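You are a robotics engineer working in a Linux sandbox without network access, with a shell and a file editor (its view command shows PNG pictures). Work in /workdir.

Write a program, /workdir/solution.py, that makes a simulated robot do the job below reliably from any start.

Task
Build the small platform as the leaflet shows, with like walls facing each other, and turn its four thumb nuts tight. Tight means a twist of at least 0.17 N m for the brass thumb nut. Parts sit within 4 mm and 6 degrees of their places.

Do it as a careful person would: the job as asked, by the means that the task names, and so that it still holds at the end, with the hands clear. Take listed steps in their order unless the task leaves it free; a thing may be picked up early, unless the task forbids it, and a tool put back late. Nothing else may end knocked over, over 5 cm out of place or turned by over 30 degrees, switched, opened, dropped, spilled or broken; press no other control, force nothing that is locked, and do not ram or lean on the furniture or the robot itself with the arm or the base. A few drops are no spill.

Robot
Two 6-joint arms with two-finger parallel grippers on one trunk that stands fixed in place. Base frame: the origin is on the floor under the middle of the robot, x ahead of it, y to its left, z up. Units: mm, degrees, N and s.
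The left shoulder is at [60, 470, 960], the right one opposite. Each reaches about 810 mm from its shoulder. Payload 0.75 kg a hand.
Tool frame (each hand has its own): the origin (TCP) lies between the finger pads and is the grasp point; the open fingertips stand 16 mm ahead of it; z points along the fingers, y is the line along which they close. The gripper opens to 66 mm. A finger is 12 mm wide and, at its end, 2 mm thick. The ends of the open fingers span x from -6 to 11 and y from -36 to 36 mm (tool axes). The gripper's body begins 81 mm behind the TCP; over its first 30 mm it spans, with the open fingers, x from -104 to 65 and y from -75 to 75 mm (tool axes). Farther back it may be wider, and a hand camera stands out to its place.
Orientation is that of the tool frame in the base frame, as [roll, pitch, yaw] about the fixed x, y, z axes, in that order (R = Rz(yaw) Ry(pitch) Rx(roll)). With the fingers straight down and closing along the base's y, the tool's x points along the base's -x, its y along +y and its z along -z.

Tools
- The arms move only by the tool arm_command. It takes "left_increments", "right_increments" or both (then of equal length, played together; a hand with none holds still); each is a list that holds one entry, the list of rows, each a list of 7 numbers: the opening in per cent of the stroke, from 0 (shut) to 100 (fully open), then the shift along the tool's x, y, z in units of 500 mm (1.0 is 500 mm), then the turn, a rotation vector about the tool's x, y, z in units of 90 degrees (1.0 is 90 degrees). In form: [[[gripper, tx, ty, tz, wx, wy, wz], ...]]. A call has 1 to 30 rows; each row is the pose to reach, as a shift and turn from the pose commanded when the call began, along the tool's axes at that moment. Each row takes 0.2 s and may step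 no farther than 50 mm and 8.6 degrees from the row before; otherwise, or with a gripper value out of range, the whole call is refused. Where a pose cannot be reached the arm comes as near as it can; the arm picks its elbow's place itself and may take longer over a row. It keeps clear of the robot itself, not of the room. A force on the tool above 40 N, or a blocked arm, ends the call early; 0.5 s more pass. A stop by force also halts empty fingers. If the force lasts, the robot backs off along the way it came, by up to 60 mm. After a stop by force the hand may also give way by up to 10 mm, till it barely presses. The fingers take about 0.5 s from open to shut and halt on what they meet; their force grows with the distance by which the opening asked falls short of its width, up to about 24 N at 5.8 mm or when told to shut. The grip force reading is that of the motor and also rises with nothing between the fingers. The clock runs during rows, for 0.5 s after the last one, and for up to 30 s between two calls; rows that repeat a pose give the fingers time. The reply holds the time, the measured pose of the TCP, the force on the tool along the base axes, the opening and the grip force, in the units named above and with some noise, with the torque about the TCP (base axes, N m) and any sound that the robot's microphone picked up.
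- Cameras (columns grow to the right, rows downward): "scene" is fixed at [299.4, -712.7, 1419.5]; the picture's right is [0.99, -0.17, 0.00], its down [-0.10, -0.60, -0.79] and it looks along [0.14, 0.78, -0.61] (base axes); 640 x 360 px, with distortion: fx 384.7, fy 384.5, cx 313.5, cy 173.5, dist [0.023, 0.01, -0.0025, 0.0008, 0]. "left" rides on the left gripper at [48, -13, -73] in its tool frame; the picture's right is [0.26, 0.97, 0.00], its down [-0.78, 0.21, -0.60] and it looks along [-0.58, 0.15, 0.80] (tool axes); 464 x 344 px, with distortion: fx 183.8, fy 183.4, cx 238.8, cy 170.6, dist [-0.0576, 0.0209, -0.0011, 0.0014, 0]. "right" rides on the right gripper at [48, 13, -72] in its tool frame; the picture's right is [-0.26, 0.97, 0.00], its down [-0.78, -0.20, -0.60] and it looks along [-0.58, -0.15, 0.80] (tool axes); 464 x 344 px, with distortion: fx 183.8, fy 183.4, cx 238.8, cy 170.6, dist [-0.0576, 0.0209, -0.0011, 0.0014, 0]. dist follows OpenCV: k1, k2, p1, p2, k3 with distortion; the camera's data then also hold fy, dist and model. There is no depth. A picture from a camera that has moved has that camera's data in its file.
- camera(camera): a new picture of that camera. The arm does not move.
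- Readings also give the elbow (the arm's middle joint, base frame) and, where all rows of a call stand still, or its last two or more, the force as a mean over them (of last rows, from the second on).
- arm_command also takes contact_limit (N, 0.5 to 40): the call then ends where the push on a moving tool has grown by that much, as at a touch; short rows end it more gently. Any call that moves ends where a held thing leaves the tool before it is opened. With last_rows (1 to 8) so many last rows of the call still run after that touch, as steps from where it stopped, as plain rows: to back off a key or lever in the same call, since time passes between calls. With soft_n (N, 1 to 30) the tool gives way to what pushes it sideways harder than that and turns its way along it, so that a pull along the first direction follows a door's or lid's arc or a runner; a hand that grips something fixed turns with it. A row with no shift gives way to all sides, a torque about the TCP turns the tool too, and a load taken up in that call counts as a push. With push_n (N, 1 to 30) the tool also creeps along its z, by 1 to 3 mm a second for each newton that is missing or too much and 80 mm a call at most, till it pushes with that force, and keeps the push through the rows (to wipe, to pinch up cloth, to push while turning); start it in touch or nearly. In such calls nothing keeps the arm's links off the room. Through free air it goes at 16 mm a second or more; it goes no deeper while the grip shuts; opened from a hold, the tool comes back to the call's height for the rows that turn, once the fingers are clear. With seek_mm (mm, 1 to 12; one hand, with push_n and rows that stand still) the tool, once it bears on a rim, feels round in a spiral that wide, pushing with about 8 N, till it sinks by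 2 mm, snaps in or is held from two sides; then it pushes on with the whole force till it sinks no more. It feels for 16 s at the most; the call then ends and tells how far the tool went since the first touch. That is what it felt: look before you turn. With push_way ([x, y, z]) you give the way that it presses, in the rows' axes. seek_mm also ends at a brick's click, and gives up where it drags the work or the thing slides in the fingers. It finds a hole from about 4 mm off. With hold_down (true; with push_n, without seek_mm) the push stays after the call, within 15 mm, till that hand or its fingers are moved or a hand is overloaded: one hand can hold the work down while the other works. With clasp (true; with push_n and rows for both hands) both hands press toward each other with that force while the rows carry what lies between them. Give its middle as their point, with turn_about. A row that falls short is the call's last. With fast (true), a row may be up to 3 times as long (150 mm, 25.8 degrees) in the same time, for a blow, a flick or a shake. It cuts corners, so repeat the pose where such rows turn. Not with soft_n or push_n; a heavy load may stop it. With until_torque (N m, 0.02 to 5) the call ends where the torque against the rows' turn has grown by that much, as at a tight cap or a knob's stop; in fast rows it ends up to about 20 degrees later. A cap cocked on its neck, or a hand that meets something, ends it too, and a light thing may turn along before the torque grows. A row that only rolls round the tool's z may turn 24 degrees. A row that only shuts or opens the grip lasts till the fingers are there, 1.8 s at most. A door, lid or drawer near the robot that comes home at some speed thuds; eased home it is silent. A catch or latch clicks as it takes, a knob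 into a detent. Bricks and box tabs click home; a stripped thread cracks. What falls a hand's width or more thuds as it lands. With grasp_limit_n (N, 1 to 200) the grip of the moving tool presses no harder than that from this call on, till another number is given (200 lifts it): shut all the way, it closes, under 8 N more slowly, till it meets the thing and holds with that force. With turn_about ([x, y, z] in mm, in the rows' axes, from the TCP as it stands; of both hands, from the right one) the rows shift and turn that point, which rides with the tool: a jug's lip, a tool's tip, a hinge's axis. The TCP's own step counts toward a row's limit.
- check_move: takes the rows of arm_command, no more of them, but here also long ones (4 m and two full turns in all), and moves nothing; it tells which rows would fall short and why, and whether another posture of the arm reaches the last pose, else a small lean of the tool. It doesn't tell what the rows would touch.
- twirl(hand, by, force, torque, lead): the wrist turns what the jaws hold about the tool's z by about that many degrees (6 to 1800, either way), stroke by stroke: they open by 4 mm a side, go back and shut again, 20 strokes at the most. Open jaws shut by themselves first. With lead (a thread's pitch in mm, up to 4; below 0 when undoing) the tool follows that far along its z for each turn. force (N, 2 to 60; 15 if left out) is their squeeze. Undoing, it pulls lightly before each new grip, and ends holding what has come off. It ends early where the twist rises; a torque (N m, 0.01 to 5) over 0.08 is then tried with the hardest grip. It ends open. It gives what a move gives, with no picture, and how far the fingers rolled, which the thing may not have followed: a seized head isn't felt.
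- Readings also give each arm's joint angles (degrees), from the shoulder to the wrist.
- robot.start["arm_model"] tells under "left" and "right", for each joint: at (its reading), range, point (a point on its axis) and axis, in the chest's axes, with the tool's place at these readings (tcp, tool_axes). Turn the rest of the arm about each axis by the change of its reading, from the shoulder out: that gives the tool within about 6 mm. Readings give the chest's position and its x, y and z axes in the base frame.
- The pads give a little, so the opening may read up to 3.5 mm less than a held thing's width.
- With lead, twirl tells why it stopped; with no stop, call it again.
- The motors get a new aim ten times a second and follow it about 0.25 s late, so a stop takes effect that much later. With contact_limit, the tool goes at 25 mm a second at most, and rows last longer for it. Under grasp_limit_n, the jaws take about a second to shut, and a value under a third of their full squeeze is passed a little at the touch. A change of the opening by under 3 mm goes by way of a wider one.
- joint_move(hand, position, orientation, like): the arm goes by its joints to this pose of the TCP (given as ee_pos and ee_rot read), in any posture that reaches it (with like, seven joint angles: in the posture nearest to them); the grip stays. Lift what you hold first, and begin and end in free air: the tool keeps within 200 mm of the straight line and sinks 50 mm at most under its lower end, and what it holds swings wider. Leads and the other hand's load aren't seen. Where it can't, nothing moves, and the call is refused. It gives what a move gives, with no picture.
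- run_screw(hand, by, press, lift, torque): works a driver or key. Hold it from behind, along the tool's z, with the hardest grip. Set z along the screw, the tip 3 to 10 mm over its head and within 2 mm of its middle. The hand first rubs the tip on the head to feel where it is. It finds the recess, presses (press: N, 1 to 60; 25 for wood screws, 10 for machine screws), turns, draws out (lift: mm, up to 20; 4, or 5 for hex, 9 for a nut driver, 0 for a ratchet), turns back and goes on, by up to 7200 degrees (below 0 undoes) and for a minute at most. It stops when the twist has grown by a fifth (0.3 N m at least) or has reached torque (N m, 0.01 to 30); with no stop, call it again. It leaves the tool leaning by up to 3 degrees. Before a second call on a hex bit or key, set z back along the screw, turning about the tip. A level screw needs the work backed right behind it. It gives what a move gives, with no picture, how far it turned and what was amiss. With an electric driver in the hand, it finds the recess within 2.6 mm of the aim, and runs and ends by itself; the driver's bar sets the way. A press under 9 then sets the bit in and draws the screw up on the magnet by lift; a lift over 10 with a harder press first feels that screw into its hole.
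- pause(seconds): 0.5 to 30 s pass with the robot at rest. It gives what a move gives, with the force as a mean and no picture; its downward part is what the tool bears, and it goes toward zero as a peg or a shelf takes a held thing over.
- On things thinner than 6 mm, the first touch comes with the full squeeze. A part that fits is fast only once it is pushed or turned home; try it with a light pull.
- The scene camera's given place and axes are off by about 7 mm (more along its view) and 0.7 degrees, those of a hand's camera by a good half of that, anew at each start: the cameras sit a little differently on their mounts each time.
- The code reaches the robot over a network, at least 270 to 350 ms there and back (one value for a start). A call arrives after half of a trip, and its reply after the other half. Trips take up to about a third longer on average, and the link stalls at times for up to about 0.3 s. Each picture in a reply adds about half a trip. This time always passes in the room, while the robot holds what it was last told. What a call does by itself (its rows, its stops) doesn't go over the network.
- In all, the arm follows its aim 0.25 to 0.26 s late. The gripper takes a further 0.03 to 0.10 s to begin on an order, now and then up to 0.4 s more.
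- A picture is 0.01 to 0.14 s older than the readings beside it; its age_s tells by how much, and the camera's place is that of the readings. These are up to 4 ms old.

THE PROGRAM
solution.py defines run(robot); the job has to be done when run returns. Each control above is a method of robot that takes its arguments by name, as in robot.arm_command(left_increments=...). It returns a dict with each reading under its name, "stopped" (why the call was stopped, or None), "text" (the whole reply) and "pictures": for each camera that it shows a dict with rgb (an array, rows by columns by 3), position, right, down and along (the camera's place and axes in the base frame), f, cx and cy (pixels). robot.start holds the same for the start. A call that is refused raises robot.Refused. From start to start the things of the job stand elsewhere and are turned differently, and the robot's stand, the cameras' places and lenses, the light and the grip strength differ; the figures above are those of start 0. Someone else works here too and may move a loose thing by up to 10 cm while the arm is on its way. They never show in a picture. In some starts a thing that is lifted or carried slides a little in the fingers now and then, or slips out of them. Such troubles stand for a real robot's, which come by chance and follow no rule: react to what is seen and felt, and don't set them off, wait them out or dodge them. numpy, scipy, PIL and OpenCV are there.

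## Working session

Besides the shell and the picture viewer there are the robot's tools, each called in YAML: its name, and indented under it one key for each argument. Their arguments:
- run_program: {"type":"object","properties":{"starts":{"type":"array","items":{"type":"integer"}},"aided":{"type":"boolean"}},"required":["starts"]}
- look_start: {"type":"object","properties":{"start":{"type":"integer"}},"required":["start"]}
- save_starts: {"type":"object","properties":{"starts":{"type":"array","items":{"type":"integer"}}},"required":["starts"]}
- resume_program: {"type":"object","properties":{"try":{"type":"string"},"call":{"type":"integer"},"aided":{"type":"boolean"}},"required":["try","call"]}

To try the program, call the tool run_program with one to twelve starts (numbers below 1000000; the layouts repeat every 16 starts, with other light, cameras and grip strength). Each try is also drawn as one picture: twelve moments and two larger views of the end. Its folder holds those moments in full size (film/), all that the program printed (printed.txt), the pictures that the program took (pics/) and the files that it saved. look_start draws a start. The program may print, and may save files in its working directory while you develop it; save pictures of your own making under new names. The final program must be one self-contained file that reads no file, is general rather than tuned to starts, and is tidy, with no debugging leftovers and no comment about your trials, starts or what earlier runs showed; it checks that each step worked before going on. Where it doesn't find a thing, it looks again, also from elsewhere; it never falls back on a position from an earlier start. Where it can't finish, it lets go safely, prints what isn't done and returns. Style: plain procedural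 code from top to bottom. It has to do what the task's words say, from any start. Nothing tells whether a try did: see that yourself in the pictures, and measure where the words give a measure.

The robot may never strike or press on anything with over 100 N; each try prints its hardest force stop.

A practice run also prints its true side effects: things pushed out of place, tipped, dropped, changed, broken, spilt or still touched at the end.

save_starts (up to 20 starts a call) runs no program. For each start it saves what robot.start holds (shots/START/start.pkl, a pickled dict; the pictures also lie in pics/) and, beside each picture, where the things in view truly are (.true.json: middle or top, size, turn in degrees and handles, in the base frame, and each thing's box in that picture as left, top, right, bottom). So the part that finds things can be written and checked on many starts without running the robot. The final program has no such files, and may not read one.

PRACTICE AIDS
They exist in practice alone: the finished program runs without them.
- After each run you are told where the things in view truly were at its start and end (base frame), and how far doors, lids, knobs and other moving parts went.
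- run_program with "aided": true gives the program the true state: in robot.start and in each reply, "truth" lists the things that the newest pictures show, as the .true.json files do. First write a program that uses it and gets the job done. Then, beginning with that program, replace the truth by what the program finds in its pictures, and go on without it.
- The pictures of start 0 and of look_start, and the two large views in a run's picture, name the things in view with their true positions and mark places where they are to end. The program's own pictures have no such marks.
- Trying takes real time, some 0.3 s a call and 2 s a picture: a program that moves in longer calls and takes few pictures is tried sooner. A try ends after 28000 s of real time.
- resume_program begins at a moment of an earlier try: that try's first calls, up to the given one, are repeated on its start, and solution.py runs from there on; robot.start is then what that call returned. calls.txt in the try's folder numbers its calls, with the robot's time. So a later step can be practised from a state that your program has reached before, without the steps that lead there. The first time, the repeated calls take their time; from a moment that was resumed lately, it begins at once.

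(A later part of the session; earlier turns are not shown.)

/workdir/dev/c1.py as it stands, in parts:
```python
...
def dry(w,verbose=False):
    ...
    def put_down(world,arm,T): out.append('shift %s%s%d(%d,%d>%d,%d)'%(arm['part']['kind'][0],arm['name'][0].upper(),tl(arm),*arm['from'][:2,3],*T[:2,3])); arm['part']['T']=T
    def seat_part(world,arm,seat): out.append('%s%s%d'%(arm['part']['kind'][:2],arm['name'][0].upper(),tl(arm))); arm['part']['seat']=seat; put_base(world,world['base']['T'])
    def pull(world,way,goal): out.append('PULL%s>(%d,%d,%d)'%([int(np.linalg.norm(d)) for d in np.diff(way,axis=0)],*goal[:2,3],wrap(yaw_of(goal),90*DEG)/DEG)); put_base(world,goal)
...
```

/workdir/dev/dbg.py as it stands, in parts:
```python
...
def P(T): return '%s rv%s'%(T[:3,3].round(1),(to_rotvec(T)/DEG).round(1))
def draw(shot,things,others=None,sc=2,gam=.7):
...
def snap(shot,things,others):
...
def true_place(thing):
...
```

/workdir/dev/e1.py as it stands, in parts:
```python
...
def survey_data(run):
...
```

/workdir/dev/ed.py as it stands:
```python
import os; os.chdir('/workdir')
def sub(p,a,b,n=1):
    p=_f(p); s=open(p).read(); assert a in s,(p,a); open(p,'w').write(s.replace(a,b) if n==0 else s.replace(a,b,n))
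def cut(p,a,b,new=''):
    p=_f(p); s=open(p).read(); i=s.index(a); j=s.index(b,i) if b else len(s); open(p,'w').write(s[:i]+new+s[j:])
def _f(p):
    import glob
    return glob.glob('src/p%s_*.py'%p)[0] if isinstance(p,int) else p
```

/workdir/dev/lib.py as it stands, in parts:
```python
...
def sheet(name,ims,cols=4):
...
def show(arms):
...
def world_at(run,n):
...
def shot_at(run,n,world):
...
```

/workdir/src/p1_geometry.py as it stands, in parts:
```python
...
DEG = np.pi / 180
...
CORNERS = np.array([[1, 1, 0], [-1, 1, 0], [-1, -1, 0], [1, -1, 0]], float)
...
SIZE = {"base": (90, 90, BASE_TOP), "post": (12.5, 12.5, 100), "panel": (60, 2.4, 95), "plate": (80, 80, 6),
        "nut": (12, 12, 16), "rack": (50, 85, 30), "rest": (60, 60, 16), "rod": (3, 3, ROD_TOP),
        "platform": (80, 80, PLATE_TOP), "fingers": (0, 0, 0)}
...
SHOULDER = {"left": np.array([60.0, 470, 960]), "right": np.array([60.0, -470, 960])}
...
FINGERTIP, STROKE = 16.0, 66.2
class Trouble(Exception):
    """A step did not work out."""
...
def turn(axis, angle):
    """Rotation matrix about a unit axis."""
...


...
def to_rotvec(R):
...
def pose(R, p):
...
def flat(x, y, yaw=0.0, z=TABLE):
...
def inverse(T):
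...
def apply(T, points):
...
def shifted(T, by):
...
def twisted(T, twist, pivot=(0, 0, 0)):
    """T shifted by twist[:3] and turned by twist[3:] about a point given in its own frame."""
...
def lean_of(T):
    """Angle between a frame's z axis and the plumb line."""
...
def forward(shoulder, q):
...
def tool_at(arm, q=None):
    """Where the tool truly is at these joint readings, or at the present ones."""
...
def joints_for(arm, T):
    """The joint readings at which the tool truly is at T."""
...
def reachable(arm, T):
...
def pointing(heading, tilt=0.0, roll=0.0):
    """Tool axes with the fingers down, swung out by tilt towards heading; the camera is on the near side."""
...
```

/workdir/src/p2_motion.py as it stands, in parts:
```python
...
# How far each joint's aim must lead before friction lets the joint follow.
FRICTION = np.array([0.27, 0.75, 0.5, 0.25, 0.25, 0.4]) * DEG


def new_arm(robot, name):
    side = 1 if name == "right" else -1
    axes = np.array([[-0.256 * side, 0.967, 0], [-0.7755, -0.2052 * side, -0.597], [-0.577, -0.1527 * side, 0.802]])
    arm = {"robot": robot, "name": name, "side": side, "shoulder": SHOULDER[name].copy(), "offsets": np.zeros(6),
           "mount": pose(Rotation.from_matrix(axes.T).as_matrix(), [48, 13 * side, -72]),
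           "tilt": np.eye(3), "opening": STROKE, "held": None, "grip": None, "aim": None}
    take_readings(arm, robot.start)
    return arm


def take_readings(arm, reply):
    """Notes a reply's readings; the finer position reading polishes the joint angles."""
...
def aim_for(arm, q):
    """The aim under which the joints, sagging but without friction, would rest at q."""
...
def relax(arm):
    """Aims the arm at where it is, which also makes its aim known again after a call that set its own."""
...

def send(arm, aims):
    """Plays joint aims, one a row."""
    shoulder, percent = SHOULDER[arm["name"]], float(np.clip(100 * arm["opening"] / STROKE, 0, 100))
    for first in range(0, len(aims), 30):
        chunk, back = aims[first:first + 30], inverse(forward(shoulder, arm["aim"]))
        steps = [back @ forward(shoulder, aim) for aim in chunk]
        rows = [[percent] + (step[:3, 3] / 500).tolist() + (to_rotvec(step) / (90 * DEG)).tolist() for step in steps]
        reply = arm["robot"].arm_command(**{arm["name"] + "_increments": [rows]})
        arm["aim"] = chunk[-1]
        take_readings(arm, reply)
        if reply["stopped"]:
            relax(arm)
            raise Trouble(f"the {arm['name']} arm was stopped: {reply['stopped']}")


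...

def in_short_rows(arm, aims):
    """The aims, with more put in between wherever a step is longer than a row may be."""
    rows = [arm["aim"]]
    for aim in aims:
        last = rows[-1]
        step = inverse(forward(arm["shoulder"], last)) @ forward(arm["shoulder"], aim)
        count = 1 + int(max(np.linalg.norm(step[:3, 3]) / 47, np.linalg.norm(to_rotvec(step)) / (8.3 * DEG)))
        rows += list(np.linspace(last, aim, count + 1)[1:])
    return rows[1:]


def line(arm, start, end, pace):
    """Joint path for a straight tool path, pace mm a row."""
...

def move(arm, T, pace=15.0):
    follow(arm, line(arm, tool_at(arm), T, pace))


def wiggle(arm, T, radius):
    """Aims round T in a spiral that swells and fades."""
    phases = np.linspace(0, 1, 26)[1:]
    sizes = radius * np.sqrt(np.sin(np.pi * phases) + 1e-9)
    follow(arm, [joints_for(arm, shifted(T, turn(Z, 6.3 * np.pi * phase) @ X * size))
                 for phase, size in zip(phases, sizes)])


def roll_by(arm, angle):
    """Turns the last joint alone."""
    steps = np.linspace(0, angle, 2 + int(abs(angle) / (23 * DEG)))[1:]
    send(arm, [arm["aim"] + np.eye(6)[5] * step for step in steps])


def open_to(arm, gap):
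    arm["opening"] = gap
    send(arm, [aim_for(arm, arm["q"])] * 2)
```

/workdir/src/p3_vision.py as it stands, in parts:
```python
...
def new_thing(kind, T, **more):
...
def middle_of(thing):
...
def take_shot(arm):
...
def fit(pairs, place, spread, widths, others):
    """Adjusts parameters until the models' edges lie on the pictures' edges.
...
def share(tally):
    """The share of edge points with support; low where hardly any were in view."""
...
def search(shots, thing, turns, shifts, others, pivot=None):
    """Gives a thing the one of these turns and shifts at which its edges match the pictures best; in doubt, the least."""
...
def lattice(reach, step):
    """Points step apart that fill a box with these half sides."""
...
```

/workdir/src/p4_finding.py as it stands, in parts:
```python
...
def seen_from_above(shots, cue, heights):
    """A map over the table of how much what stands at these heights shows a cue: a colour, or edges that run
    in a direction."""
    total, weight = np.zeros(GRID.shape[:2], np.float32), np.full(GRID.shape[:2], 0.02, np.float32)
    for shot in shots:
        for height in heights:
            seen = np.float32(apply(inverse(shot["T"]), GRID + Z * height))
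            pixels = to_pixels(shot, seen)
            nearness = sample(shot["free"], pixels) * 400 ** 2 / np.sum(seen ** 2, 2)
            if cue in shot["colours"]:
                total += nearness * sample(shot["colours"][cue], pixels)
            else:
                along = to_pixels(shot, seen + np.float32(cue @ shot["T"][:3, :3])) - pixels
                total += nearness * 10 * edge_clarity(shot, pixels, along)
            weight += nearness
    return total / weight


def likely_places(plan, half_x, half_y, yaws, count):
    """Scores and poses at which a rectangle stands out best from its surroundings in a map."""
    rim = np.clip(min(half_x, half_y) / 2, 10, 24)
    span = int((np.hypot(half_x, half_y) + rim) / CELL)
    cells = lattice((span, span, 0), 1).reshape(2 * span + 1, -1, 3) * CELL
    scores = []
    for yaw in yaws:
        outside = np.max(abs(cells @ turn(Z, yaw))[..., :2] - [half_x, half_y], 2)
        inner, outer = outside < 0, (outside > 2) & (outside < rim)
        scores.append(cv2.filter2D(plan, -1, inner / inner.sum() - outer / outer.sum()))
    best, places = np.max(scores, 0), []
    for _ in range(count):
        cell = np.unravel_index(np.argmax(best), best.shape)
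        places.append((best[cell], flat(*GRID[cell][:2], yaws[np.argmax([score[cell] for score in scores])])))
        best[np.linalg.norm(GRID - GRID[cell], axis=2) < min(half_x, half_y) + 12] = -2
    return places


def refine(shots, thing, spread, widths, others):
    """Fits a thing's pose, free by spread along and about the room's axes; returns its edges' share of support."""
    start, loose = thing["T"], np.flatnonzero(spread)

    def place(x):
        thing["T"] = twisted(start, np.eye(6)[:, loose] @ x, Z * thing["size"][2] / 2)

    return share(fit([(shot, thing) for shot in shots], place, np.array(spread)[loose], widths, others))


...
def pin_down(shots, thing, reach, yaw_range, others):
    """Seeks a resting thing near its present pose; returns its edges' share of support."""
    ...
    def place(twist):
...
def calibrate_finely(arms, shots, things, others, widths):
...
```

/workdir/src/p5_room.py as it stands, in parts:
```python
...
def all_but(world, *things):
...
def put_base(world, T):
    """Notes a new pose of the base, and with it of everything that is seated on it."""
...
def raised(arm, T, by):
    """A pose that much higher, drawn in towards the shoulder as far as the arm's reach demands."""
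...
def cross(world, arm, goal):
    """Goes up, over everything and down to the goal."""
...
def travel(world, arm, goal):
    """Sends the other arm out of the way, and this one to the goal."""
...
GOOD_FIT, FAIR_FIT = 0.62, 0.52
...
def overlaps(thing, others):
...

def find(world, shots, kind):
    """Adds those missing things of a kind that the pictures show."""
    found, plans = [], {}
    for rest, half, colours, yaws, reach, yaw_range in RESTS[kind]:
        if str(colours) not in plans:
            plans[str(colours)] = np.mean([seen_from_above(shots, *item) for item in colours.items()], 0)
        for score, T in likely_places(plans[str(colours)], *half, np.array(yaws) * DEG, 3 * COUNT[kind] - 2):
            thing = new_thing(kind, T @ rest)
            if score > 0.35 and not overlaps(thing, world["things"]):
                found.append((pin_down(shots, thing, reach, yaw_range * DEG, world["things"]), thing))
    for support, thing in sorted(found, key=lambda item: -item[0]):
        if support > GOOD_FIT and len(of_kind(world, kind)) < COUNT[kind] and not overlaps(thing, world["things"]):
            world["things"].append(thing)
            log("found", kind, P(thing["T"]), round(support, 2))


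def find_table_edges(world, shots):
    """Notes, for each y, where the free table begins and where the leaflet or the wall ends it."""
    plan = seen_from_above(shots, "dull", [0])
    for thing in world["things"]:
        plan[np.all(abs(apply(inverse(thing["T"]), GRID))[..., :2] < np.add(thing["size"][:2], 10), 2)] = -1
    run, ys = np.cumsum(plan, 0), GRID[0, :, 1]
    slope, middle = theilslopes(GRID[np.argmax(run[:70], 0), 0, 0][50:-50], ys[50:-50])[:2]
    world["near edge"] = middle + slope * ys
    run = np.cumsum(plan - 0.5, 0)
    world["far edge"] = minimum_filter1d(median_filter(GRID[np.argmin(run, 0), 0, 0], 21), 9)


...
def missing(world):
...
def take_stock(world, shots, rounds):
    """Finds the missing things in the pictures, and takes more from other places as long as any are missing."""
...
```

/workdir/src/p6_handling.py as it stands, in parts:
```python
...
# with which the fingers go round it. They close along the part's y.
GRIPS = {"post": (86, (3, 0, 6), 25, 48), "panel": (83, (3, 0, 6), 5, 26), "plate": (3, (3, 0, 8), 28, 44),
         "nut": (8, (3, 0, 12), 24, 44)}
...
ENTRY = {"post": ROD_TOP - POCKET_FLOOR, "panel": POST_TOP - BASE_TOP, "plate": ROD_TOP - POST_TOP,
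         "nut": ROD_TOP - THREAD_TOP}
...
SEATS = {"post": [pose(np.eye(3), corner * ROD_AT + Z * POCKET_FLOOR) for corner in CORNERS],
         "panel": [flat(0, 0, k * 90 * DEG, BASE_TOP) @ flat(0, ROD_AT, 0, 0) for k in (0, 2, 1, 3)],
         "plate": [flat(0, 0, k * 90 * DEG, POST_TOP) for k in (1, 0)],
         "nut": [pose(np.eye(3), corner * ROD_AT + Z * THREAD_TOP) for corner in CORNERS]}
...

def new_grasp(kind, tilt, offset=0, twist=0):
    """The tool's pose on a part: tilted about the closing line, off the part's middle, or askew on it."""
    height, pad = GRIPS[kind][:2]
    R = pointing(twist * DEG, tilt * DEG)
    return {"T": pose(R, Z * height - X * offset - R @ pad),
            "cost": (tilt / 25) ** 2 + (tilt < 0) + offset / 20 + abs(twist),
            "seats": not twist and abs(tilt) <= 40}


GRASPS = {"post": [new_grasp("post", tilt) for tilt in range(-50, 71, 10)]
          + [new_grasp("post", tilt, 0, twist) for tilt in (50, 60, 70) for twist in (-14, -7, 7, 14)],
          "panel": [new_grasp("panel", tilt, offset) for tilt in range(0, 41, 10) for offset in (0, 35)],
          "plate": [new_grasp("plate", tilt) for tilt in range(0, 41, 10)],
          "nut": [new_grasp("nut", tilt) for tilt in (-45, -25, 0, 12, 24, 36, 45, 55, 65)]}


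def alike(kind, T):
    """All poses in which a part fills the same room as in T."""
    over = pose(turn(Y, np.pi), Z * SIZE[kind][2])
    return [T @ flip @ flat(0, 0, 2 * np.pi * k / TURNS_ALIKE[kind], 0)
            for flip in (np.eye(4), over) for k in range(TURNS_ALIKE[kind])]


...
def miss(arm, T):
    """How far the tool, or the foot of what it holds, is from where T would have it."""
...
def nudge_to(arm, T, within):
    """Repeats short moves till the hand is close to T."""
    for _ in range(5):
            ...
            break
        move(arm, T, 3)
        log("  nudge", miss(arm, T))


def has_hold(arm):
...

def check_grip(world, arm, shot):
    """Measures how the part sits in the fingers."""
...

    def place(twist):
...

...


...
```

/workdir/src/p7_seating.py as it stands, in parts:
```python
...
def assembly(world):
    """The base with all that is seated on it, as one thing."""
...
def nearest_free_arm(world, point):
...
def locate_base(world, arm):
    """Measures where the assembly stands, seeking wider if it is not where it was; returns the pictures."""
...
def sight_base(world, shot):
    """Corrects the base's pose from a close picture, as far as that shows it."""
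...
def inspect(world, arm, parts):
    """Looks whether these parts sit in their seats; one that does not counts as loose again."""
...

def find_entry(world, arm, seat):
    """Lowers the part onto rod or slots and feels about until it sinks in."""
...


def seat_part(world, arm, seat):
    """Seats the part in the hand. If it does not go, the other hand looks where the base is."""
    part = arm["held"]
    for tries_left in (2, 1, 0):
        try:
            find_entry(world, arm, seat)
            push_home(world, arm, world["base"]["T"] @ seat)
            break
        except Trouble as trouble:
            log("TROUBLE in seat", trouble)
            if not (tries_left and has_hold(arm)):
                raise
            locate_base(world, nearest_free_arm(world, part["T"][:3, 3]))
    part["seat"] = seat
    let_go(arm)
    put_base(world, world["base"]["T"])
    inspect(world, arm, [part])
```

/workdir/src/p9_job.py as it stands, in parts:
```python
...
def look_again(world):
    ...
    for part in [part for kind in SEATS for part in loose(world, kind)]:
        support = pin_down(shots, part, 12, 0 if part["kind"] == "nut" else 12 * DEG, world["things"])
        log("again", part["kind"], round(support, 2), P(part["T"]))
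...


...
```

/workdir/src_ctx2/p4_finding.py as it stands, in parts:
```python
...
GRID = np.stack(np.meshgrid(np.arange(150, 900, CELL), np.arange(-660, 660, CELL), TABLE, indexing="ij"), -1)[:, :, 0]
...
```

View /workdir/v/a.png

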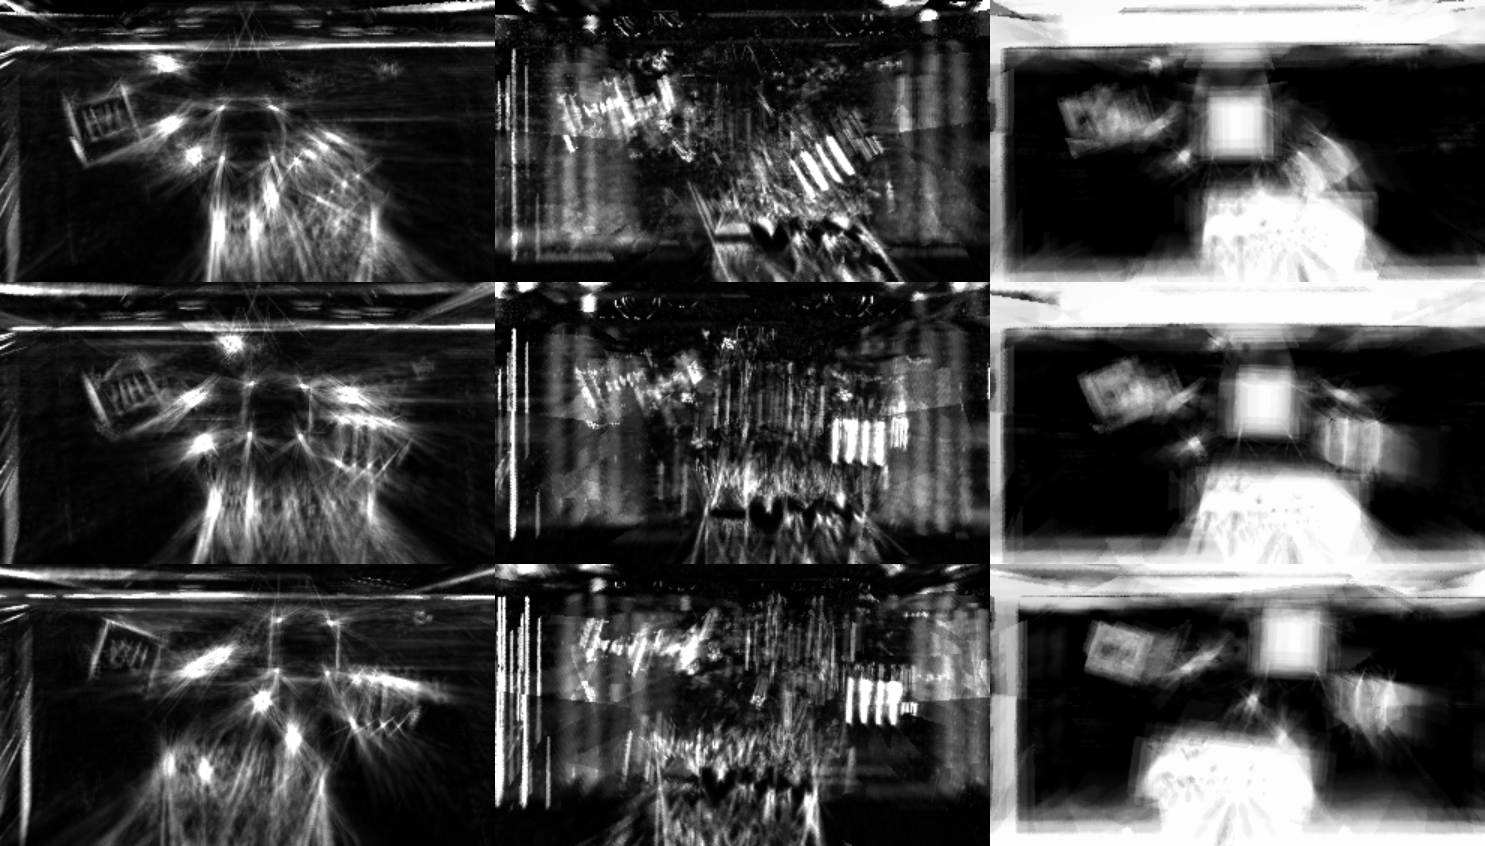

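```bash
cd /workdir; python3 - <<'E'
exec(open('dev/ed.py').read())
sub(4,'''    total, weight = np.zeros(GRID.shape[:2], np.float32), np.full(GRID.shape[:2], 0.02, np.float32)
''','''    total, weight = 0, 0.02 if isinstance(cue, str) else 2 * len(heights)
''')
sub(4,'if cue in shot["colours"]:','if isinstance(cue, str):')
sub(4,'rim = np.clip(min(half_x, half_y) / 2, 10, 24)','rim = np.interp(min(half_x, half_y), [12, 16], [10, 24])')
sub(4,'def refine(','''def likely_stripes(shots, half_x, half_y, height, count):
    """Scores and poses at which a rectangle at this height is fullest of edges along its length."""
    places = []
    for yaw in np.arange(0, 180, 15) * DEG:
        places += likely_places(seen_from_above(shots, turn(Z, yaw) @ X, [height]), half_x, half_y, [yaw], count)
    return sorted(places, key=lambda place: -place[0])[:count]


def hints(shots, kind):
    """Where things of a kind may stand or lie, likeliest first: poses to try, and how far off in mm and degrees
    these may be."""
    lying = pose(turn(Y, 90 * DEG), [-SIZE[kind][2] / 2, 0, SIZE[kind][0]])
    if kind == "plate":
        for _, T in likely_places(seen_from_above(shots, "red", [20]), 80, 80, np.arange(0, 90, 3) * DEG, 1):
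            yield [T @ flat(0, 0, yaw * DEG, z) for yaw in (0, 90) for z in (SIZE["rest"][2], 0)], 12, 3
    elif kind == "rack":
        for _, T in likely_stripes(shots, 60, 63, 103, 4):
            yield [T], 48, 12
    elif kind == "post":
        for _, T in likely_places(seen_from_above(shots, Z, [15, 40, 65, 90]), 16, 16, [0], 20):
            yield [T], 14, 45
        for _, T in likely_stripes(shots, 50, 16, 25, 40):
            yield [T @ lying], 14, 12
    else:
        for _, T in likely_places(seen_from_above(shots, "brass", [12]), 11, 11, [0], 12):
            yield [T] + [T @ flat(0, 0, yaw * DEG, 0) @ lying for yaw in range(0, 180, 30)], 6, 15


def refine(''')
cut(5,'LYING = ','COUNT = ')
cut(5,'def find(','def find_table_edges','''def find(world, shots, kind):
    """Adds those missing things of a kind that the pictures show."""
    for poses, reach, yaw_range in hints(shots, kind):
        things = [new_thing(kind, T) for T in poses]
        if overlaps(things[0], world["things"]):
            continue
        supports = [pin_down(shots, thing, reach, yaw_range * DEG, world["things"]) for thing in things]
        best = things[np.argmax(supports)]
        log("hint", kind, P(best["T"]), np.round(supports, 2))
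        if max(supports) > GOOD_FIT and not overlaps(best, world["things"]):
            world["things"].append(best)
        if kind not in missing(world):
            break


''')
E
cat > dev/e2.py <<'E'
__name__='x'
exec(open('/workdir/dev/e1.py').read())
for run in sys.argv[1:]:
    w,shots,truth=survey_data(run); w['things']=[t for t in w['things'] if t['kind'] in('base','rod')]; L=[]
    if run<'023': calibrate_finely(w['arms'],shots,[w['base']],[w['base']],(2,1.2,.8)); put_base(w,w['base']['T'])
    def log(*a): L.append(a)
    t0=time.time(); take_stock(w,shots,[])
    off=w['base']['T'][:2,3]-[t['centre'][:2] for t in truth if 'base' in t['name']][0]
    err=[min(np.linalg.norm(middle_of(p)-np.r_[off,0]-t['centre']) for t in truth if p.get('colour','') in t['name']) for p in w['things'] if p['kind'] in SEATS]
    print(run,'%.0fs'%(time.time()-t0),missing(w),'err %.1f'%max(err),' '.join('%s%s'%(a[1][:2],'/'.join('%d'%(100*v) for v in ([a[3][0],max(a[3][1:])] if len(a[3])>4 else sorted(a[3])[::-1][:2]))) for a in L if a[0]=='hint'),flush=True)
E
(python3 dev/e2.py 022_start{13,0} 023_start{18,19,21,22,23,24} > /tmp/a.txt 2>&1 & python3 dev/e2.py 022_start{1,4} 023_start{25,26,27,28,30,31} > /tmp/b.txt 2>&1; wait); cat /tmp/a.txt /tmp/b.txt
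```

```text
022_start13 11s [] err 4.7 pl83/68 ra81 po85 po84 po38 po80 po50 po80 nu79/59 nu80/62 nu79/63 nu84/65
022_start0 10s [] err 1.3 pl85/71 ra83 po84 po86 po82 po83 nu81/66 nu81/63 nu82/62 nu78/56
023_start18 11s [] err 1.5 pl87/72 ra84 po86 po83 po85 po42 po86 nu83/69 nu79/66 nu77/69 nu78/74
023_start19 10s [] err 1.1 pl89/70 ra79 po82 po83 po82 po79 nu85/65 nu84/65 nu83/63 nu83/57
023_start21 11s [] err 1.8 pl89/71 ra80 po85 po77 po41 po40 po39 po80 po79 nu77/65 nu81/61 nu83/62 nu76/64
023_start22 12s [] err 1.6 pl85/71 ra78 po81 po82 po81 po40 po87 nu79/59 nu74/66 nu82/67 nu76/55
023_start23 12s [] err 3.4 pl91/73 ra84 po78 po85 po86 po80 nu83/66 nu83/64 nu83/63 nu77/51
023_start24 12s [] err 1.1 pl89/73 ra77 po83 po79 po83 po41 po82 nu78/67 nu77/71 nu80/61 nu79/65
022_start1 11s [] err 4.3 pl87/70 ra85 po87 po86 po85 po55 po47 po40 po67 po86 nu84/69 nu88/64 nu85/67 nu86/65
022_start4 10s [] err 1.4 pl90/74 ra83 po89 po92 po86 po83 nu83/64 nu84/66 nu87/70 nu84/57
023_start25 10s [] err 1.2 pl92/74 ra83 po82 po78 po84 po43 po77 nu85/67 nu80/61 nu76/62 nu85/62
023_start26 10s [] err 3.0 pl89/73 ra84 po84 po87 po85 po81 nu85/65 nu84/68 nu83/68 nu86/67
023_start27 11s [] err 2.1 pl85/70 ra72 po77 po72 po80 po44 po76 nu78/56 nu78/55 nu79/65 nu77/71
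023_start28 12s [] err 2.3 pl89/74 ra84 po83 po79 po86 po83 nu85/66 nu85/67 nu82/74 nu80/56
023_start30 12s [] err 1.6 pl90/75 ra79 po86 po82 po83 po85 nu84/72 nu86/71 nu84/65 nu84/62
023_start31 12s [] err 2.7 pl89/73 ra83 po79 po79 po80 po84 nu83/62 nu77/60 nu79/52 nu84/71
```

```bash
cd /workdir
python3 - <<'E'
exec(open('dev/ed.py').read())
sub(5,'''        best = things[np.argmax(supports)]
        log("hint", kind, P(best["T"]), np.round(supports, 2))
        if max(supports) > GOOD_FIT and not overlaps(best, world["things"]):
''','''        best = things[np.argmax(supports) if max(supports) > supports[0] + 0.06 else 0]
        log("hint", kind, P(best["T"]), np.round(supports, 2))
        if max(supports) > FAIR_FIT and confirm(world, shots, best, 12) > GOOD_FIT and not overlaps(best, world["things"]):
''')
sub(5,'def find(','''def confirm(world, shots, thing, reach):
    """Seeks a resting thing close to where it is thought to be; returns its edges' share of support."""
    round_thing = thing["kind"] == "nut" and lean_of(thing["T"]) < 1
    return pin_down(shots, thing, reach, 0 if round_thing else reach * DEG, world["things"])


def find(''')
sub(2,'[0.27, 0.75, 0.5, 0.25, 0.25, 0.4]','[0.25, 0.58, 0.4, 0.15, 0.15, 0.3]')
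cut(2,'def send(','def in_short_rows','''def send(arm, aims, gently=False):
    """Plays joint aims, one a row. A gentle move ends quietly at a firm touch."""
    shoulder, percent = SHOULDER[arm["name"]], float(np.clip(100 * arm["opening"] / STROKE, 0, 100))
    for first in range(0, len(aims), 30):
        chunk, back = aims[first:first + 30], inverse(forward(shoulder, arm["aim"]))
        steps = [back @ forward(shoulder, aim) for aim in chunk]
        rows = [[percent] + (step[:3, 3] / 500).tolist() + (to_rotvec(step) / (90 * DEG)).tolist() for step in steps]
        limit = {"contact_limit": FIRM_TOUCH} if gently else {}
        reply = arm["robot"].arm_command(**{arm["name"] + "_increments": [rows]}, **limit)
        arm["aim"] = chunk[-1]
        take_readings(arm, reply)
        if reply["stopped"]:
            relax(arm)
            if gently:
                return
            raise Trouble(f"the {arm['name']} arm was stopped: {reply['stopped']}")


def follow(arm, path, gently=False):
    """Leads the joints along a path of readings, each aim ahead by the friction of the joints that move."""
    path, lead, aims = np.array([arm["q"]] + list(path)), np.zeros(6), []
    for before, q in zip(path, path[1:]):
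        lead = np.clip(lead + (q - before) / (0.1 * DEG), -1, 1)
        aims.append(aim_for(arm, q) + FRICTION * lead)
    send(arm, in_short_rows(arm, aims) + aims[-1:], gently)


''')
sub(2,'''* DEG


def new_arm''','''* DEG
FIRM_TOUCH = 14.0


def new_arm''')
cut(2,'def move(','def roll_by','''def move(arm, T, pace=15.0):
    follow(arm, line(arm, tool_at(arm), T, pace))


def lower(arm, T):
    follow(arm, line(arm, tool_at(arm), T, 4), gently=True)


def circle_to(arm, T, point, radius, turns):
    """Goes slowly to T while waist and wrist swing a point that rides with the tool round in small circles."""
    start, end, swinging = arm["q"], joints_for(arm, T), np.eye(6)[[0, 4]] * DEG
    reach = [(apply(tool_at(arm, end + step), point) - apply(T, point))[:2] for step in swinging]
    path = []
    for phase in np.linspace(0, 1, 7 * turns + 1)[1:]:
        swing = turn(Z, 2 * np.pi * turns * phase)[:2, 0] * radius * min(1, 2 * turns * min(phase, 1 - phase))
        path.append(start + (end - start) * phase + swing @ np.linalg.inv(reach) @ swinging)
    follow(arm, path, gently=True)


''')
sub(6,'''GRIPS = {"post": (86, (3, 0, 6), 25, 48), "panel": (83, (3, 0, 6), 5, 26)''','''GRIPS = {"post": (76, (3, 0, 6), 25, 48), "panel": (73, (3, 0, 6), 5, 22)''')
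cut(6,'def new_grasp','def alike','''def new_grasp(kind, tilt, offset=0, twist=0):
    """The tool's pose on a part: tilted about the closing line, off the part's middle, or askew on it."""
    height, pad = GRIPS[kind][:2]
    R = pointing(twist * DEG, tilt * DEG)
    higher = 10 if kind == "post" and tilt > 40 else 0
    return {"T": pose(R, Z * (height + higher) - X * offset - R @ pad),
            "cost": (tilt / 25) ** 2 + (tilt < 0) + (offset / 25) ** 2 + abs(twist),
            "seats": not twist and abs(tilt) <= 40}


# A panel is taken off its middle, so that the camera sees its end.
GRASPS = {"post": [new_grasp("post", tilt) for tilt in range(-50, 71, 10)]
          + [new_grasp("post", tilt, 0, twist) for tilt in (50, 60, 70) for twist in (-14, -7, 7, 14)],
          "panel": [new_grasp("panel", tilt, offset) for tilt in range(0, 41, 10) for offset in (10 + 0.5 * tilt, 35)],
          "plate": [new_grasp("plate", tilt) for tilt in range(0, 41, 10)],
          "nut": [new_grasp("nut", tilt) for tilt in (-45, -25, 0, 12, 24, 36, 45, 55, 65)]}


''')
E
python3 - <<'E'
exec(open('/workdir/dev/lib.py').read())
ims=[]
for run,n in (('022_start0',836),('022_start4',267)):
  w=world_at(run,n); s=shot_at(run,n,w)
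  for tilt,off in ((0,10),(0,16),(0,22),(10,16),(20,16),(30,16),(30,35)):
    t=new_thing('panel',tool_at(s['arm'])@inverse(new_grasp('panel',tilt,off)['T']))
    s2=dict(s,rgb=s['rgb']//3); ims.append(draw(s2,[t],[],sc=1.5)[:300,290:500])
sheet('a',ims,7)
E
```

```text
(no output)
```

View /workdir/v/a.png

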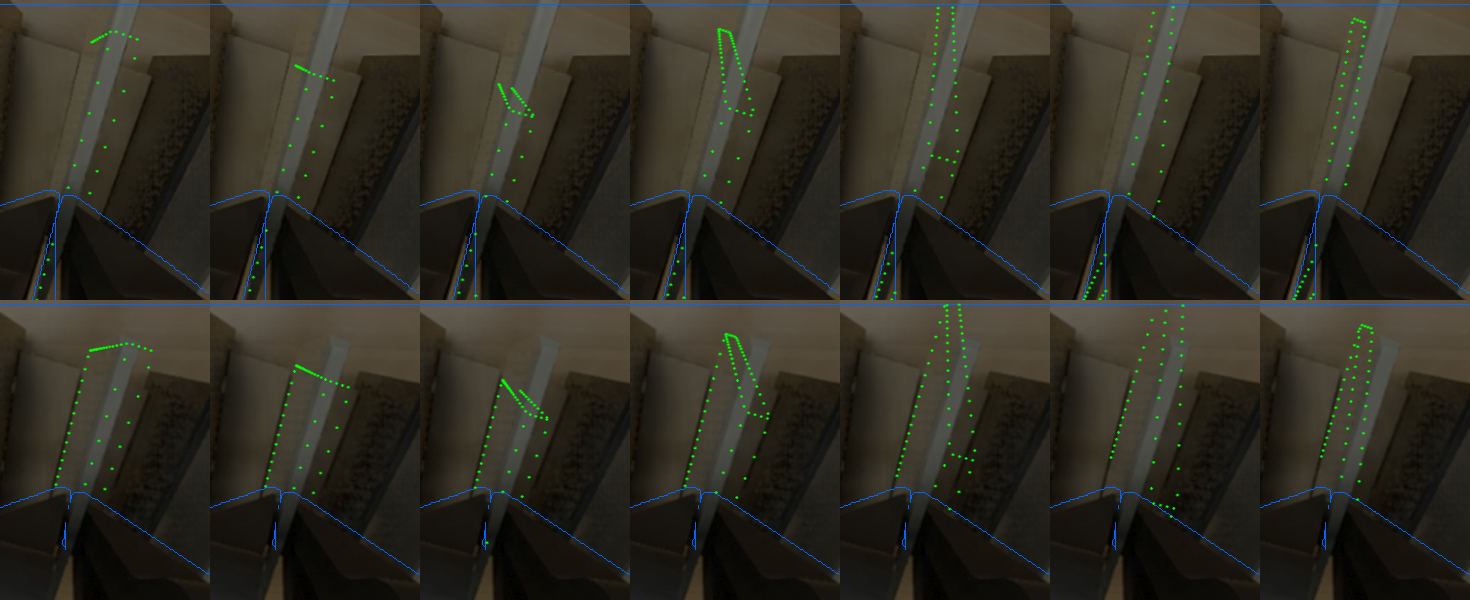

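```bash
cd /workdir; python3 - <<'E'
exec(open('dev/ed.py').read())
sub(6,'''[new_grasp("panel", tilt, offset) for tilt in range(0, 41, 10) for offset in (10 + 0.5 * tilt, 35)]''','''[new_grasp("panel", *way) for way in ((0, 28), (10, 16), (20, 26), (30, 35), (40, 42))]''')
sub(6,'(offset / 25) ** 2','(offset / 30) ** 2')
cut(6,'def check_grip','','''def pinch_point(arm):
    """The point of the held part's middle plane at which the pads hold it."""
    return apply(inverse(arm["grip"]), GRIPS[arm["held"]["kind"]][1]) * [1, 0, 1]


def fit_grip(world, arm, shot, grip):
    """Fits the held part's pose near this grip, once squared to the pads; returns the support and the grip found."""
    part, point, tool = arm["held"], pinch_point(arm), tool_at(arm)
    grip = twisted(grip, np.r_[-apply(grip, point) * Y, np.cross(grip[:3, 1], Y) * np.sign(grip[1, 1])], point)

    def place(twist):
        part["T"] = tool @ twisted(grip, twist, point)

    spread = np.array([2, 0.4, 2, 0.7 * DEG, 3 * DEG, 0.7 * DEG])
    support = share(fit([(shot, part)], place, spread, (3, 2, 1.2, 0.8), all_but(world, part)))
    return support, inverse(tool) @ part["T"]


def check_grip(world, arm, shot):
    """Measures how the part sits in the fingers, seeking wider and wider if it has slid or turned there."""
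    part, tool = arm["held"], tool_at(arm)
    if not has_hold(arm):
        raise Trouble(f"the {part['kind']} is not in the fingers")
    support, grip = fit_grip(world, arm, shot, arm["grip"])
    trace = [round(support, 2)]
    for enough, reach, angle, step in ((0.8, 16, 10, 0.8), (0.5, 30, 40, 1.4)):
        if support < enough:
            part["T"] = tool @ grip
            turns, shifts = lattice((0, angle, 0), step) * DEG, lattice((reach / 2, 0, reach), step)
            search([shot], part, turns @ tool[:3, :3].T, shifts @ tool[:3, :3].T, all_but(world, part), pinch_point(arm))
            other = fit_grip(world, arm, shot, inverse(tool) @ part["T"])
            trace.append(round(other[0], 2))
            if other[0] > support + 0.06:
                support, grip = other
    log("  grip", *trace, P(inverse(arm["grip"]) @ grip), "gap", arm["gap"], true_place(dict(part, T=tool @ grip)))
    arm["grip"], part["T"] = grip, tool @ grip
    snap(shot, [part], world["things"])
    if support < 0.4:
        raise Trouble(f"the {part['kind']} is not in the fingers as it should be")


def pick(world, arm, part, T, number):
    """Grips a part, which stands as in T, and lifts it a little."""
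    kind, grasp = part["kind"], GRASPS[part["kind"]][number]["T"]
    part["T"], arm["opening"] = T, GRIPS[kind][3]
    travel(world, arm, raised(arm, T @ grasp, 70))
    relax(arm)
    shot = take_shot(arm)
    support = confirm(world, [shot], part, 9)
    log("pick", kind, arm["name"], round(lean_of(grasp) / DEG), P(T), round(support, 2), P(inverse(T) @ part["T"]), true_place(part))
    snap(shot, [part], world["things"])
    if support < FAIR_FIT:
        part["T"] = T
        raise Trouble(f"the {kind} is not where it was")
    part["home"] = part["T"]
    goal = part["T"] @ grasp
    move(arm, raised(arm, goal, 45))
    lower(arm, shifted(goal, Z * 2))
    nudge_to(arm, goal, 1.5)
    open_to(arm, 0)
    arm["held"], arm["grip"] = part, inverse(tool_at(arm)) @ part["T"]
    log("  shut", arm["gap"], miss(arm, goal))
    move(arm, raised(arm, goal, 35), 6)
    check_grip(world, arm, take_shot(arm))


def holding(arm, T, height=0.0):
    """The tool pose that holds the part as in T, or that much higher."""
    return shifted(T @ inverse(arm["grip"]), Z * height)


def height_over(arm, T):
    """How far the highest corner of the held part's foot is above where it would be in T."""
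    foot = CORNERS * arm["held"]["size"]
    return np.max((apply(arm["held"]["T"], foot) - apply(T, foot))[:, 2])


def ease_to(arm, T, height, radius, turns):
    circle_to(arm, holding(arm, T, height), arm["grip"][:3, 3], radius, turns)


def push_home(world, arm, T):
    """Lowers the part until it rests as in T, easing it on where it catches."""
    catches = 0
    while catches < 4:
        height = height_over(arm, T)
        goal = max(height - 30, 6) if height > 12 else -3
        lower(arm, holding(arm, T, goal))
        log("  down", round(goal), miss(arm, holding(arm, T)), arm["force"])
        if height_over(arm, T) > goal + 5:
            catches += 1
            check_grip(world, arm, take_shot(arm))
            ease_to(arm, T, height_over(arm, T) - 6, 2.5, 3)
            log("  ease", miss(arm, holding(arm, T)), arm["force"])
        if goal < 0:
            check_grip(world, arm, take_shot(arm))
            if height_over(arm, T) < 2.5 + catches:
                return
            catches += 0.5
    raise Trouble(f"the {arm['held']['kind']} does not go all the way down")


def let_go(arm):
    kind, arm["held"] = arm["held"]["kind"], None
    open_to(arm, GRIPS[kind][3] - 4)
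    move(arm, raised(arm, tool_at(arm), 70), 10)


def put_down(world, arm, T):
    part = arm["held"]
    travel(world, arm, raised(arm, holding(arm, T), 35))
    check_grip(world, arm, take_shot(arm))
    nudge_to(arm, holding(arm, T, 27), 2)
    push_home(world, arm, T)
    let_go(arm)
    part["T"] = shifted(T, (part["T"] - T)[:3, 3] * [1, 1, 0])
    shot = take_shot(arm)
    support = confirm(world, [shot], part, 10)
    log("put", P(T), "stands", round(support, 2), P(inverse(T) @ part["T"]))
    snap(shot, [part], world["things"])
    if support < FAIR_FIT:
        raise Trouble(f"the {part['kind']} does not stand where it was put")
''')
sub(6,'''        move(arm, T, 3)
        log("  nudge", miss(arm, T))
''','''        lower(arm, T)
        log("  nudge", miss(arm, T))
    if np.linalg.norm(miss(arm, T)) > 6:
        raise Trouble(f"something is in the {arm['name']} hand's way")
''')
cut(7,'def find_entry','def seat_part','''def hover(world, arm, seat):
    """Holds the part over its seat, and measures grip and base there; returns the part's pose where it will first
    meet the assembly."""
    entry = ENTRY[arm["held"]["kind"]]
    for _ in range(3):
        mouth = shifted(world["base"]["T"] @ seat, Z * entry)
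        goal = holding(arm, mouth)
        travel(world, arm, raised(arm, goal, 28))
        relax(arm)
        shot = take_shot(arm)
        check_grip(world, arm, shot)
        sight_base(world, shot)
        if np.linalg.norm(apply(holding(arm, mouth) - goal, -Z * 100)) < 8:
            break
    return shifted(world["base"]["T"] @ seat, Z * entry)


def enter(world, arm, mouth, radius=2.2, turns=8):
    """Lowers the part onto rod or slots, circling; tells whether it has sunk in."""
    if not reachable(arm, holding(arm, mouth, 4)):
        raise Trouble(f"the {arm['held']['kind']} cannot be brought over its place")
    move(arm, raised(arm, holding(arm, mouth), 24), 6)
    lower(arm, holding(arm, mouth, 5))
    nudge_to(arm, holding(arm, mouth, 4), 1.3)
    log("  over", miss(arm, holding(arm, mouth)), arm["force"])
    ease_to(arm, mouth, -4.5, radius, turns)
    log("  touch", miss(arm, holding(arm, mouth)), arm["force"])
    check_grip(world, arm, take_shot(arm))
    log("  first", round(height_over(arm, mouth), 1))
    if height_over(arm, mouth) > -1:
        return False
    lower(arm, holding(arm, mouth, max(-10, 1 - ENTRY[arm["held"]["kind"]])))
    check_grip(world, arm, take_shot(arm))
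    log("  second", round(height_over(arm, mouth), 1), arm["force"])
    return height_over(arm, mouth) < -3.5


''')
cut(7,'def seat_part','','''def seat_part(world, arm, seat):
    """Seats the part in the hand. If it does not go, it is tried a little aside, and the other hand looks where the
    base is."""
    part = arm["held"]
    for tries_left in (2, 1, 0):
        try:
            probes = [Z * 0] * 2 + [turn(Z, (120 * k + 40 * tries_left) * DEG) @ X * 1.8 for k in range(3)]
            if not any(enter(world, arm, shifted(hover(world, arm, seat), probe)) for probe in probes):
                raise Trouble(f"the {part['kind']} does not go in")
            push_home(world, arm, world["base"]["T"] @ seat)
            break
        except Trouble as trouble:
            log("TROUBLE in seat", trouble)
            if not (tries_left and has_hold(arm)):
                raise
            locate_base(world, nearest_free_arm(world, part["T"][:3, 3]))
    part["seat"] = seat
    let_go(arm)
    put_base(world, world["base"]["T"])
    inspect(world, arm, [part])
''')
sub(9,'''pin_down(shots, part, 12, 0 if part["kind"] == "nut" else 12 * DEG, world["things"])''','confirm(world, shots, part, 12)')
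E
cat dev/c1.py | head -50; (python3 dev/c1.py 0 1 2 3 4 5 6 7 > /tmp/a.txt 2>&1 & python3 dev/c1.py 8 9 10 11 12 13 14 15 > /tmp/b.txt 2>&1; wait); cat /tmp/a.txt /tmp/b.txt | cut -c1-330
```

```text
# kinematic dry run of the planner on the true layouts
exec(open('/workdir/dev/lib.py').read())
def true_world(st):
    truth={}
    for f in glob.glob(f'/workdir/shots/{st}/**/*.true.json',recursive=True):
        d=json.load(open(f)); d=d['things'] if isinstance(d,dict) else d
        for t in d: truth[t['name'],tuple(t['centre'])]=t
    rb=Fake(); rb.start=pickle.load(open(f'/workdir/shots/{st}/start.pkl','rb'))
    w={'arms':[new_arm(rb,n) for n in('left','right')],'things':[],'far edge':np.full(GRID.shape[1],900.)}
    for t in truth.values():
        n=t['name']; x,y,z=t['centre']; a=t['yaw']*DEG
        if 'base' in n: w['base']=new_thing('base',flat(x,y,a)); w['things']+=[w['base']]+[new_thing("rod",None,seat=pose(np.eye(3),c*ROD_AT)) for c in CORNERS]
        elif 'post' in n: w['things'].append(new_thing('post',flat(x,y,a)))
        elif 'nut' in n: w['things'].append(new_thing('nut',flat(x,y,0)))
        elif 'wall' in n: w['things'].append(new_thing('panel',flat(x,y,a,748),colour=n.split()[0]))
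        elif 'rack' in n: w['things'].append(new_thing('rack',flat(x,y,a+90*DEG)))
        elif 'top plate' in n: w['things']+=[new_thing('plate',flat(x,y,a+90*DEG,756)),new_thing('rest',flat(x,y,a+90*DEG))]
    put_base(w,w['base']['T'])
    w['near edge']=np.full(GRID.shape[1],min(340,min(t['T'][0,3] for t in w['things'])-45))
    return w
def dry(w,verbose=False):
    g=globals(); out=[]
    g['log']=(lambda *a:print('    ',*a)) if verbose else (lambda *a:None)
    def pick(world,arm,part,T,n): arm['part']=part; arm['n']=n; arm['from']=T
    def tl(arm): return round(lean_of(GRASPS[arm['part']['kind']][arm['n']]['T'])/DEG)
    def put_down(world,arm,T): out.append('shift %s%s%d(%d,%d>%d,%d)'%(arm['part']['kind'][0],arm['name'][0].upper(),tl(arm),*arm['from'][:2,3],*T[:2,3])); arm['part']['T']=T
    def seat_part(world,arm,seat): out.append('%s%s%d'%(arm['part']['kind'][:2],arm['name'][0].upper(),tl(arm))); arm['part']['seat']=seat; put_base(world,world['base']['T'])
    def pull(world,way,goal): out.append('PULL%s>(%d,%d,%d)'%([int(np.linalg.norm(d)) for d in np.diff(way,axis=0)],*goal[:2,3],wrap(yaw_of(goal),90*DEG)/DEG)); put_base(world,goal)
    def tighten(world,nut):
        arm=nearest_free_arm(world,nut['T'][:3,3]); out.append('t%d'%round(lean_of(hand_on(arm,middle_of(nut),[1,0,12]))/DEG)); nut['twist']=.25
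    g.update(pick=pick,put_down=put_down,seat_part=seat_part,pull=pull,tighten=tighten)
    try:
        for _ in range(60):
            if not advance(w): break
        else: out.append('LOOP')
    except Trouble as e: out.append('TROUBLE %s'%e)
    return ' '.join(out)
if __name__=='__main__':
    for st in sys.argv[1:]:
        t=time.time(); print(st,dry(true_world(st),len(sys.argv)==2),'%.0fs'%(time.time()-t),flush=True)
0 shift pR20(464,-2>430,-420) shift nL0(451,163>410,240) shift nL0(445,96>410,340) shift nR12(540,-81>550,-460) PULL[190, 83]>(407,0,-5) poR0 poR20 poR20 poR40 paL10 paL30 paL10 paL20 plR10 nuR0 nuL0 nuR12 nuL12 t0 t1 t0 t0 79s
1 shift nL0(302,88>370,380) PULL[199, 122]>(328,60,0) poR0 poR20 poR30 poL30 paL10 paL10 paL10 paL10 plR20 nuL0 nuR0 nuL0 nuR12 t0 t0 t0 t0 41s
2 shift pR0(360,-82>390,-260) shift pL0(343,18>530,440) PULL[185, 166]>(357,83,0) poL0 poR10 poL20 poR20 paL10 paL10 paL10 paL10 plR20 nuL0 nuR0 nuL0 nuR36 t0 t0 t0 t0 75s
3 shift nL0(318,55>550,260) PULL[178, 63]>(347,33,-16) poR0 poR10 poL10 poR30 paL10 paL10 paL10 paL10 plR10 nuL0 nuL0 nuR12 nuR24 t0 t0 t0 t0 48s
4 shift pL10(392,-8>390,320) shift pR50(767,-235>570,-300) shift nL0(331,125>410,420) shift nL0(367,68>550,440) PULL[252, 108]>(369,43,0) PULL[1, 10]>(371,36,-2) poR0 poL10 poR20 poR30 paL10 paL10 paL10 paL10 plR20 nuL0 nuL0 nuL0 nuL24 t0 t0 t0 t0 72s
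5 shift pL0(299,102>390,500) shift nR12(417,-91>490,-180) shift nR12(502,-35>570,-340) PULL[86, 169]>(361,18,-11) poR0 poR10 poL10 poR20 paL10 paL10 paL10 paL10 plR10 nuR0 nuL0 nuR0 nuL0 t0 t0 t0 t0 59s
6 shift pR0(318,-38>350,-160) shift nL0(315,18>370,320) PULL[59, 115]>(373,17,-11) poR0 poR10 poL10 poR30 shift nR45(638,-31>370,-160) paL10 paL10 paL10 paL10 plR10 nuL0 nuR0 nuL12 nuL12 t0 t0 t0 t0 58s
7 shift pL0(354,232>390,500) shift pL0(302,120>370,400) shift nR12(321,71>570,-320) PULL[228, 139]>(290,93,-5) poL0 poL0 poR10 poL40 paL10 paL10 paL10 paL10 plR20 nuR0 nuL0 nuL12 nuR12 t0 t0 t0 t0 60s
8 shift pR0(344,-258>370,-220) shift pL60(370,-220>570,400) shift nR0(373,-165>390,-260) shift nR0(447,-160>490,-300) PULL[205, 176]>(379,37,0) PULL[12, 3]>(385,26,-3) poR0 poL10 poR20 poR30 paL10 paL20 paL10 paL10 plR10 nuR0 nuL0 nuR12 nuL12 t0 t0 t0 t0 76s
9 shift pR0(434,-76>510,-300) PULL[45, 41]>(328,36,-7) poR0 poR10 poR20 poR30 paL10 paL10 paL10 paL10 plR10 nuL0 nuR0 nuR0 nuL0 t0 t0 t0 t0 36s
10 shift nL0(309,187>570,380) PULL[62, 71]>(385,110,-29) poL10 poR20 poR20 poL40 paL10 paL10 paL10 paL10 plR30 nuL0 nuL0 nuR12 nuR24 t0 t0 t0 t0 52s
11 poL20 poR20 poL20 poL30 paL10 paL10 paL10 paL10 plR40 nuL0 nuL0 nuL12 TROUBLE no nut is to be had for the next step 43s
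12 shift pR0(385,-63>410,-420) shift pR10(513,-73>590,-440) shift pR50(677,-118>510,-520) PULL[35, 93]>(395,5,-1) shift nL45(643,47>470,180) poR0 poR20 poL20 poR20 paL10 paL30 paL10 paL20 plR10 nuL0 nuL12 nuR12 nuL12 t0 t0 t0 t0 74s
13 shift nL0(383,162>390,260) shift nR45(525,-197>590,-520) PULL[20, 264]>(366,54,0) shift pL60(678,56>530,360) PULL[26, 24]>(381,16,-12) poR0 poR10 poL10 poR30 paL10 paL20 paL10 TROUBLE no panel is to be had for the next step 59s
14 shift pR10(396,-18>330,-240) PULL[157, 159]>(321,54,0) poR0 poR10 poL10 poR30 paL10 paL10 paL10 paL10 plR10 nuR0 nuL0 nuL12 nuR12 t0 t0 t0 t0 44s
15 shift pL50(631,7>590,500) PULL[82, 29]>(376,11,-4) poR10 poL10 poR30 poR30 paL10 paL20 paL10 paL10 plR10 nuR0 nuL0 nuL12 nuR12 t0 t0 t0 t0 44s
```

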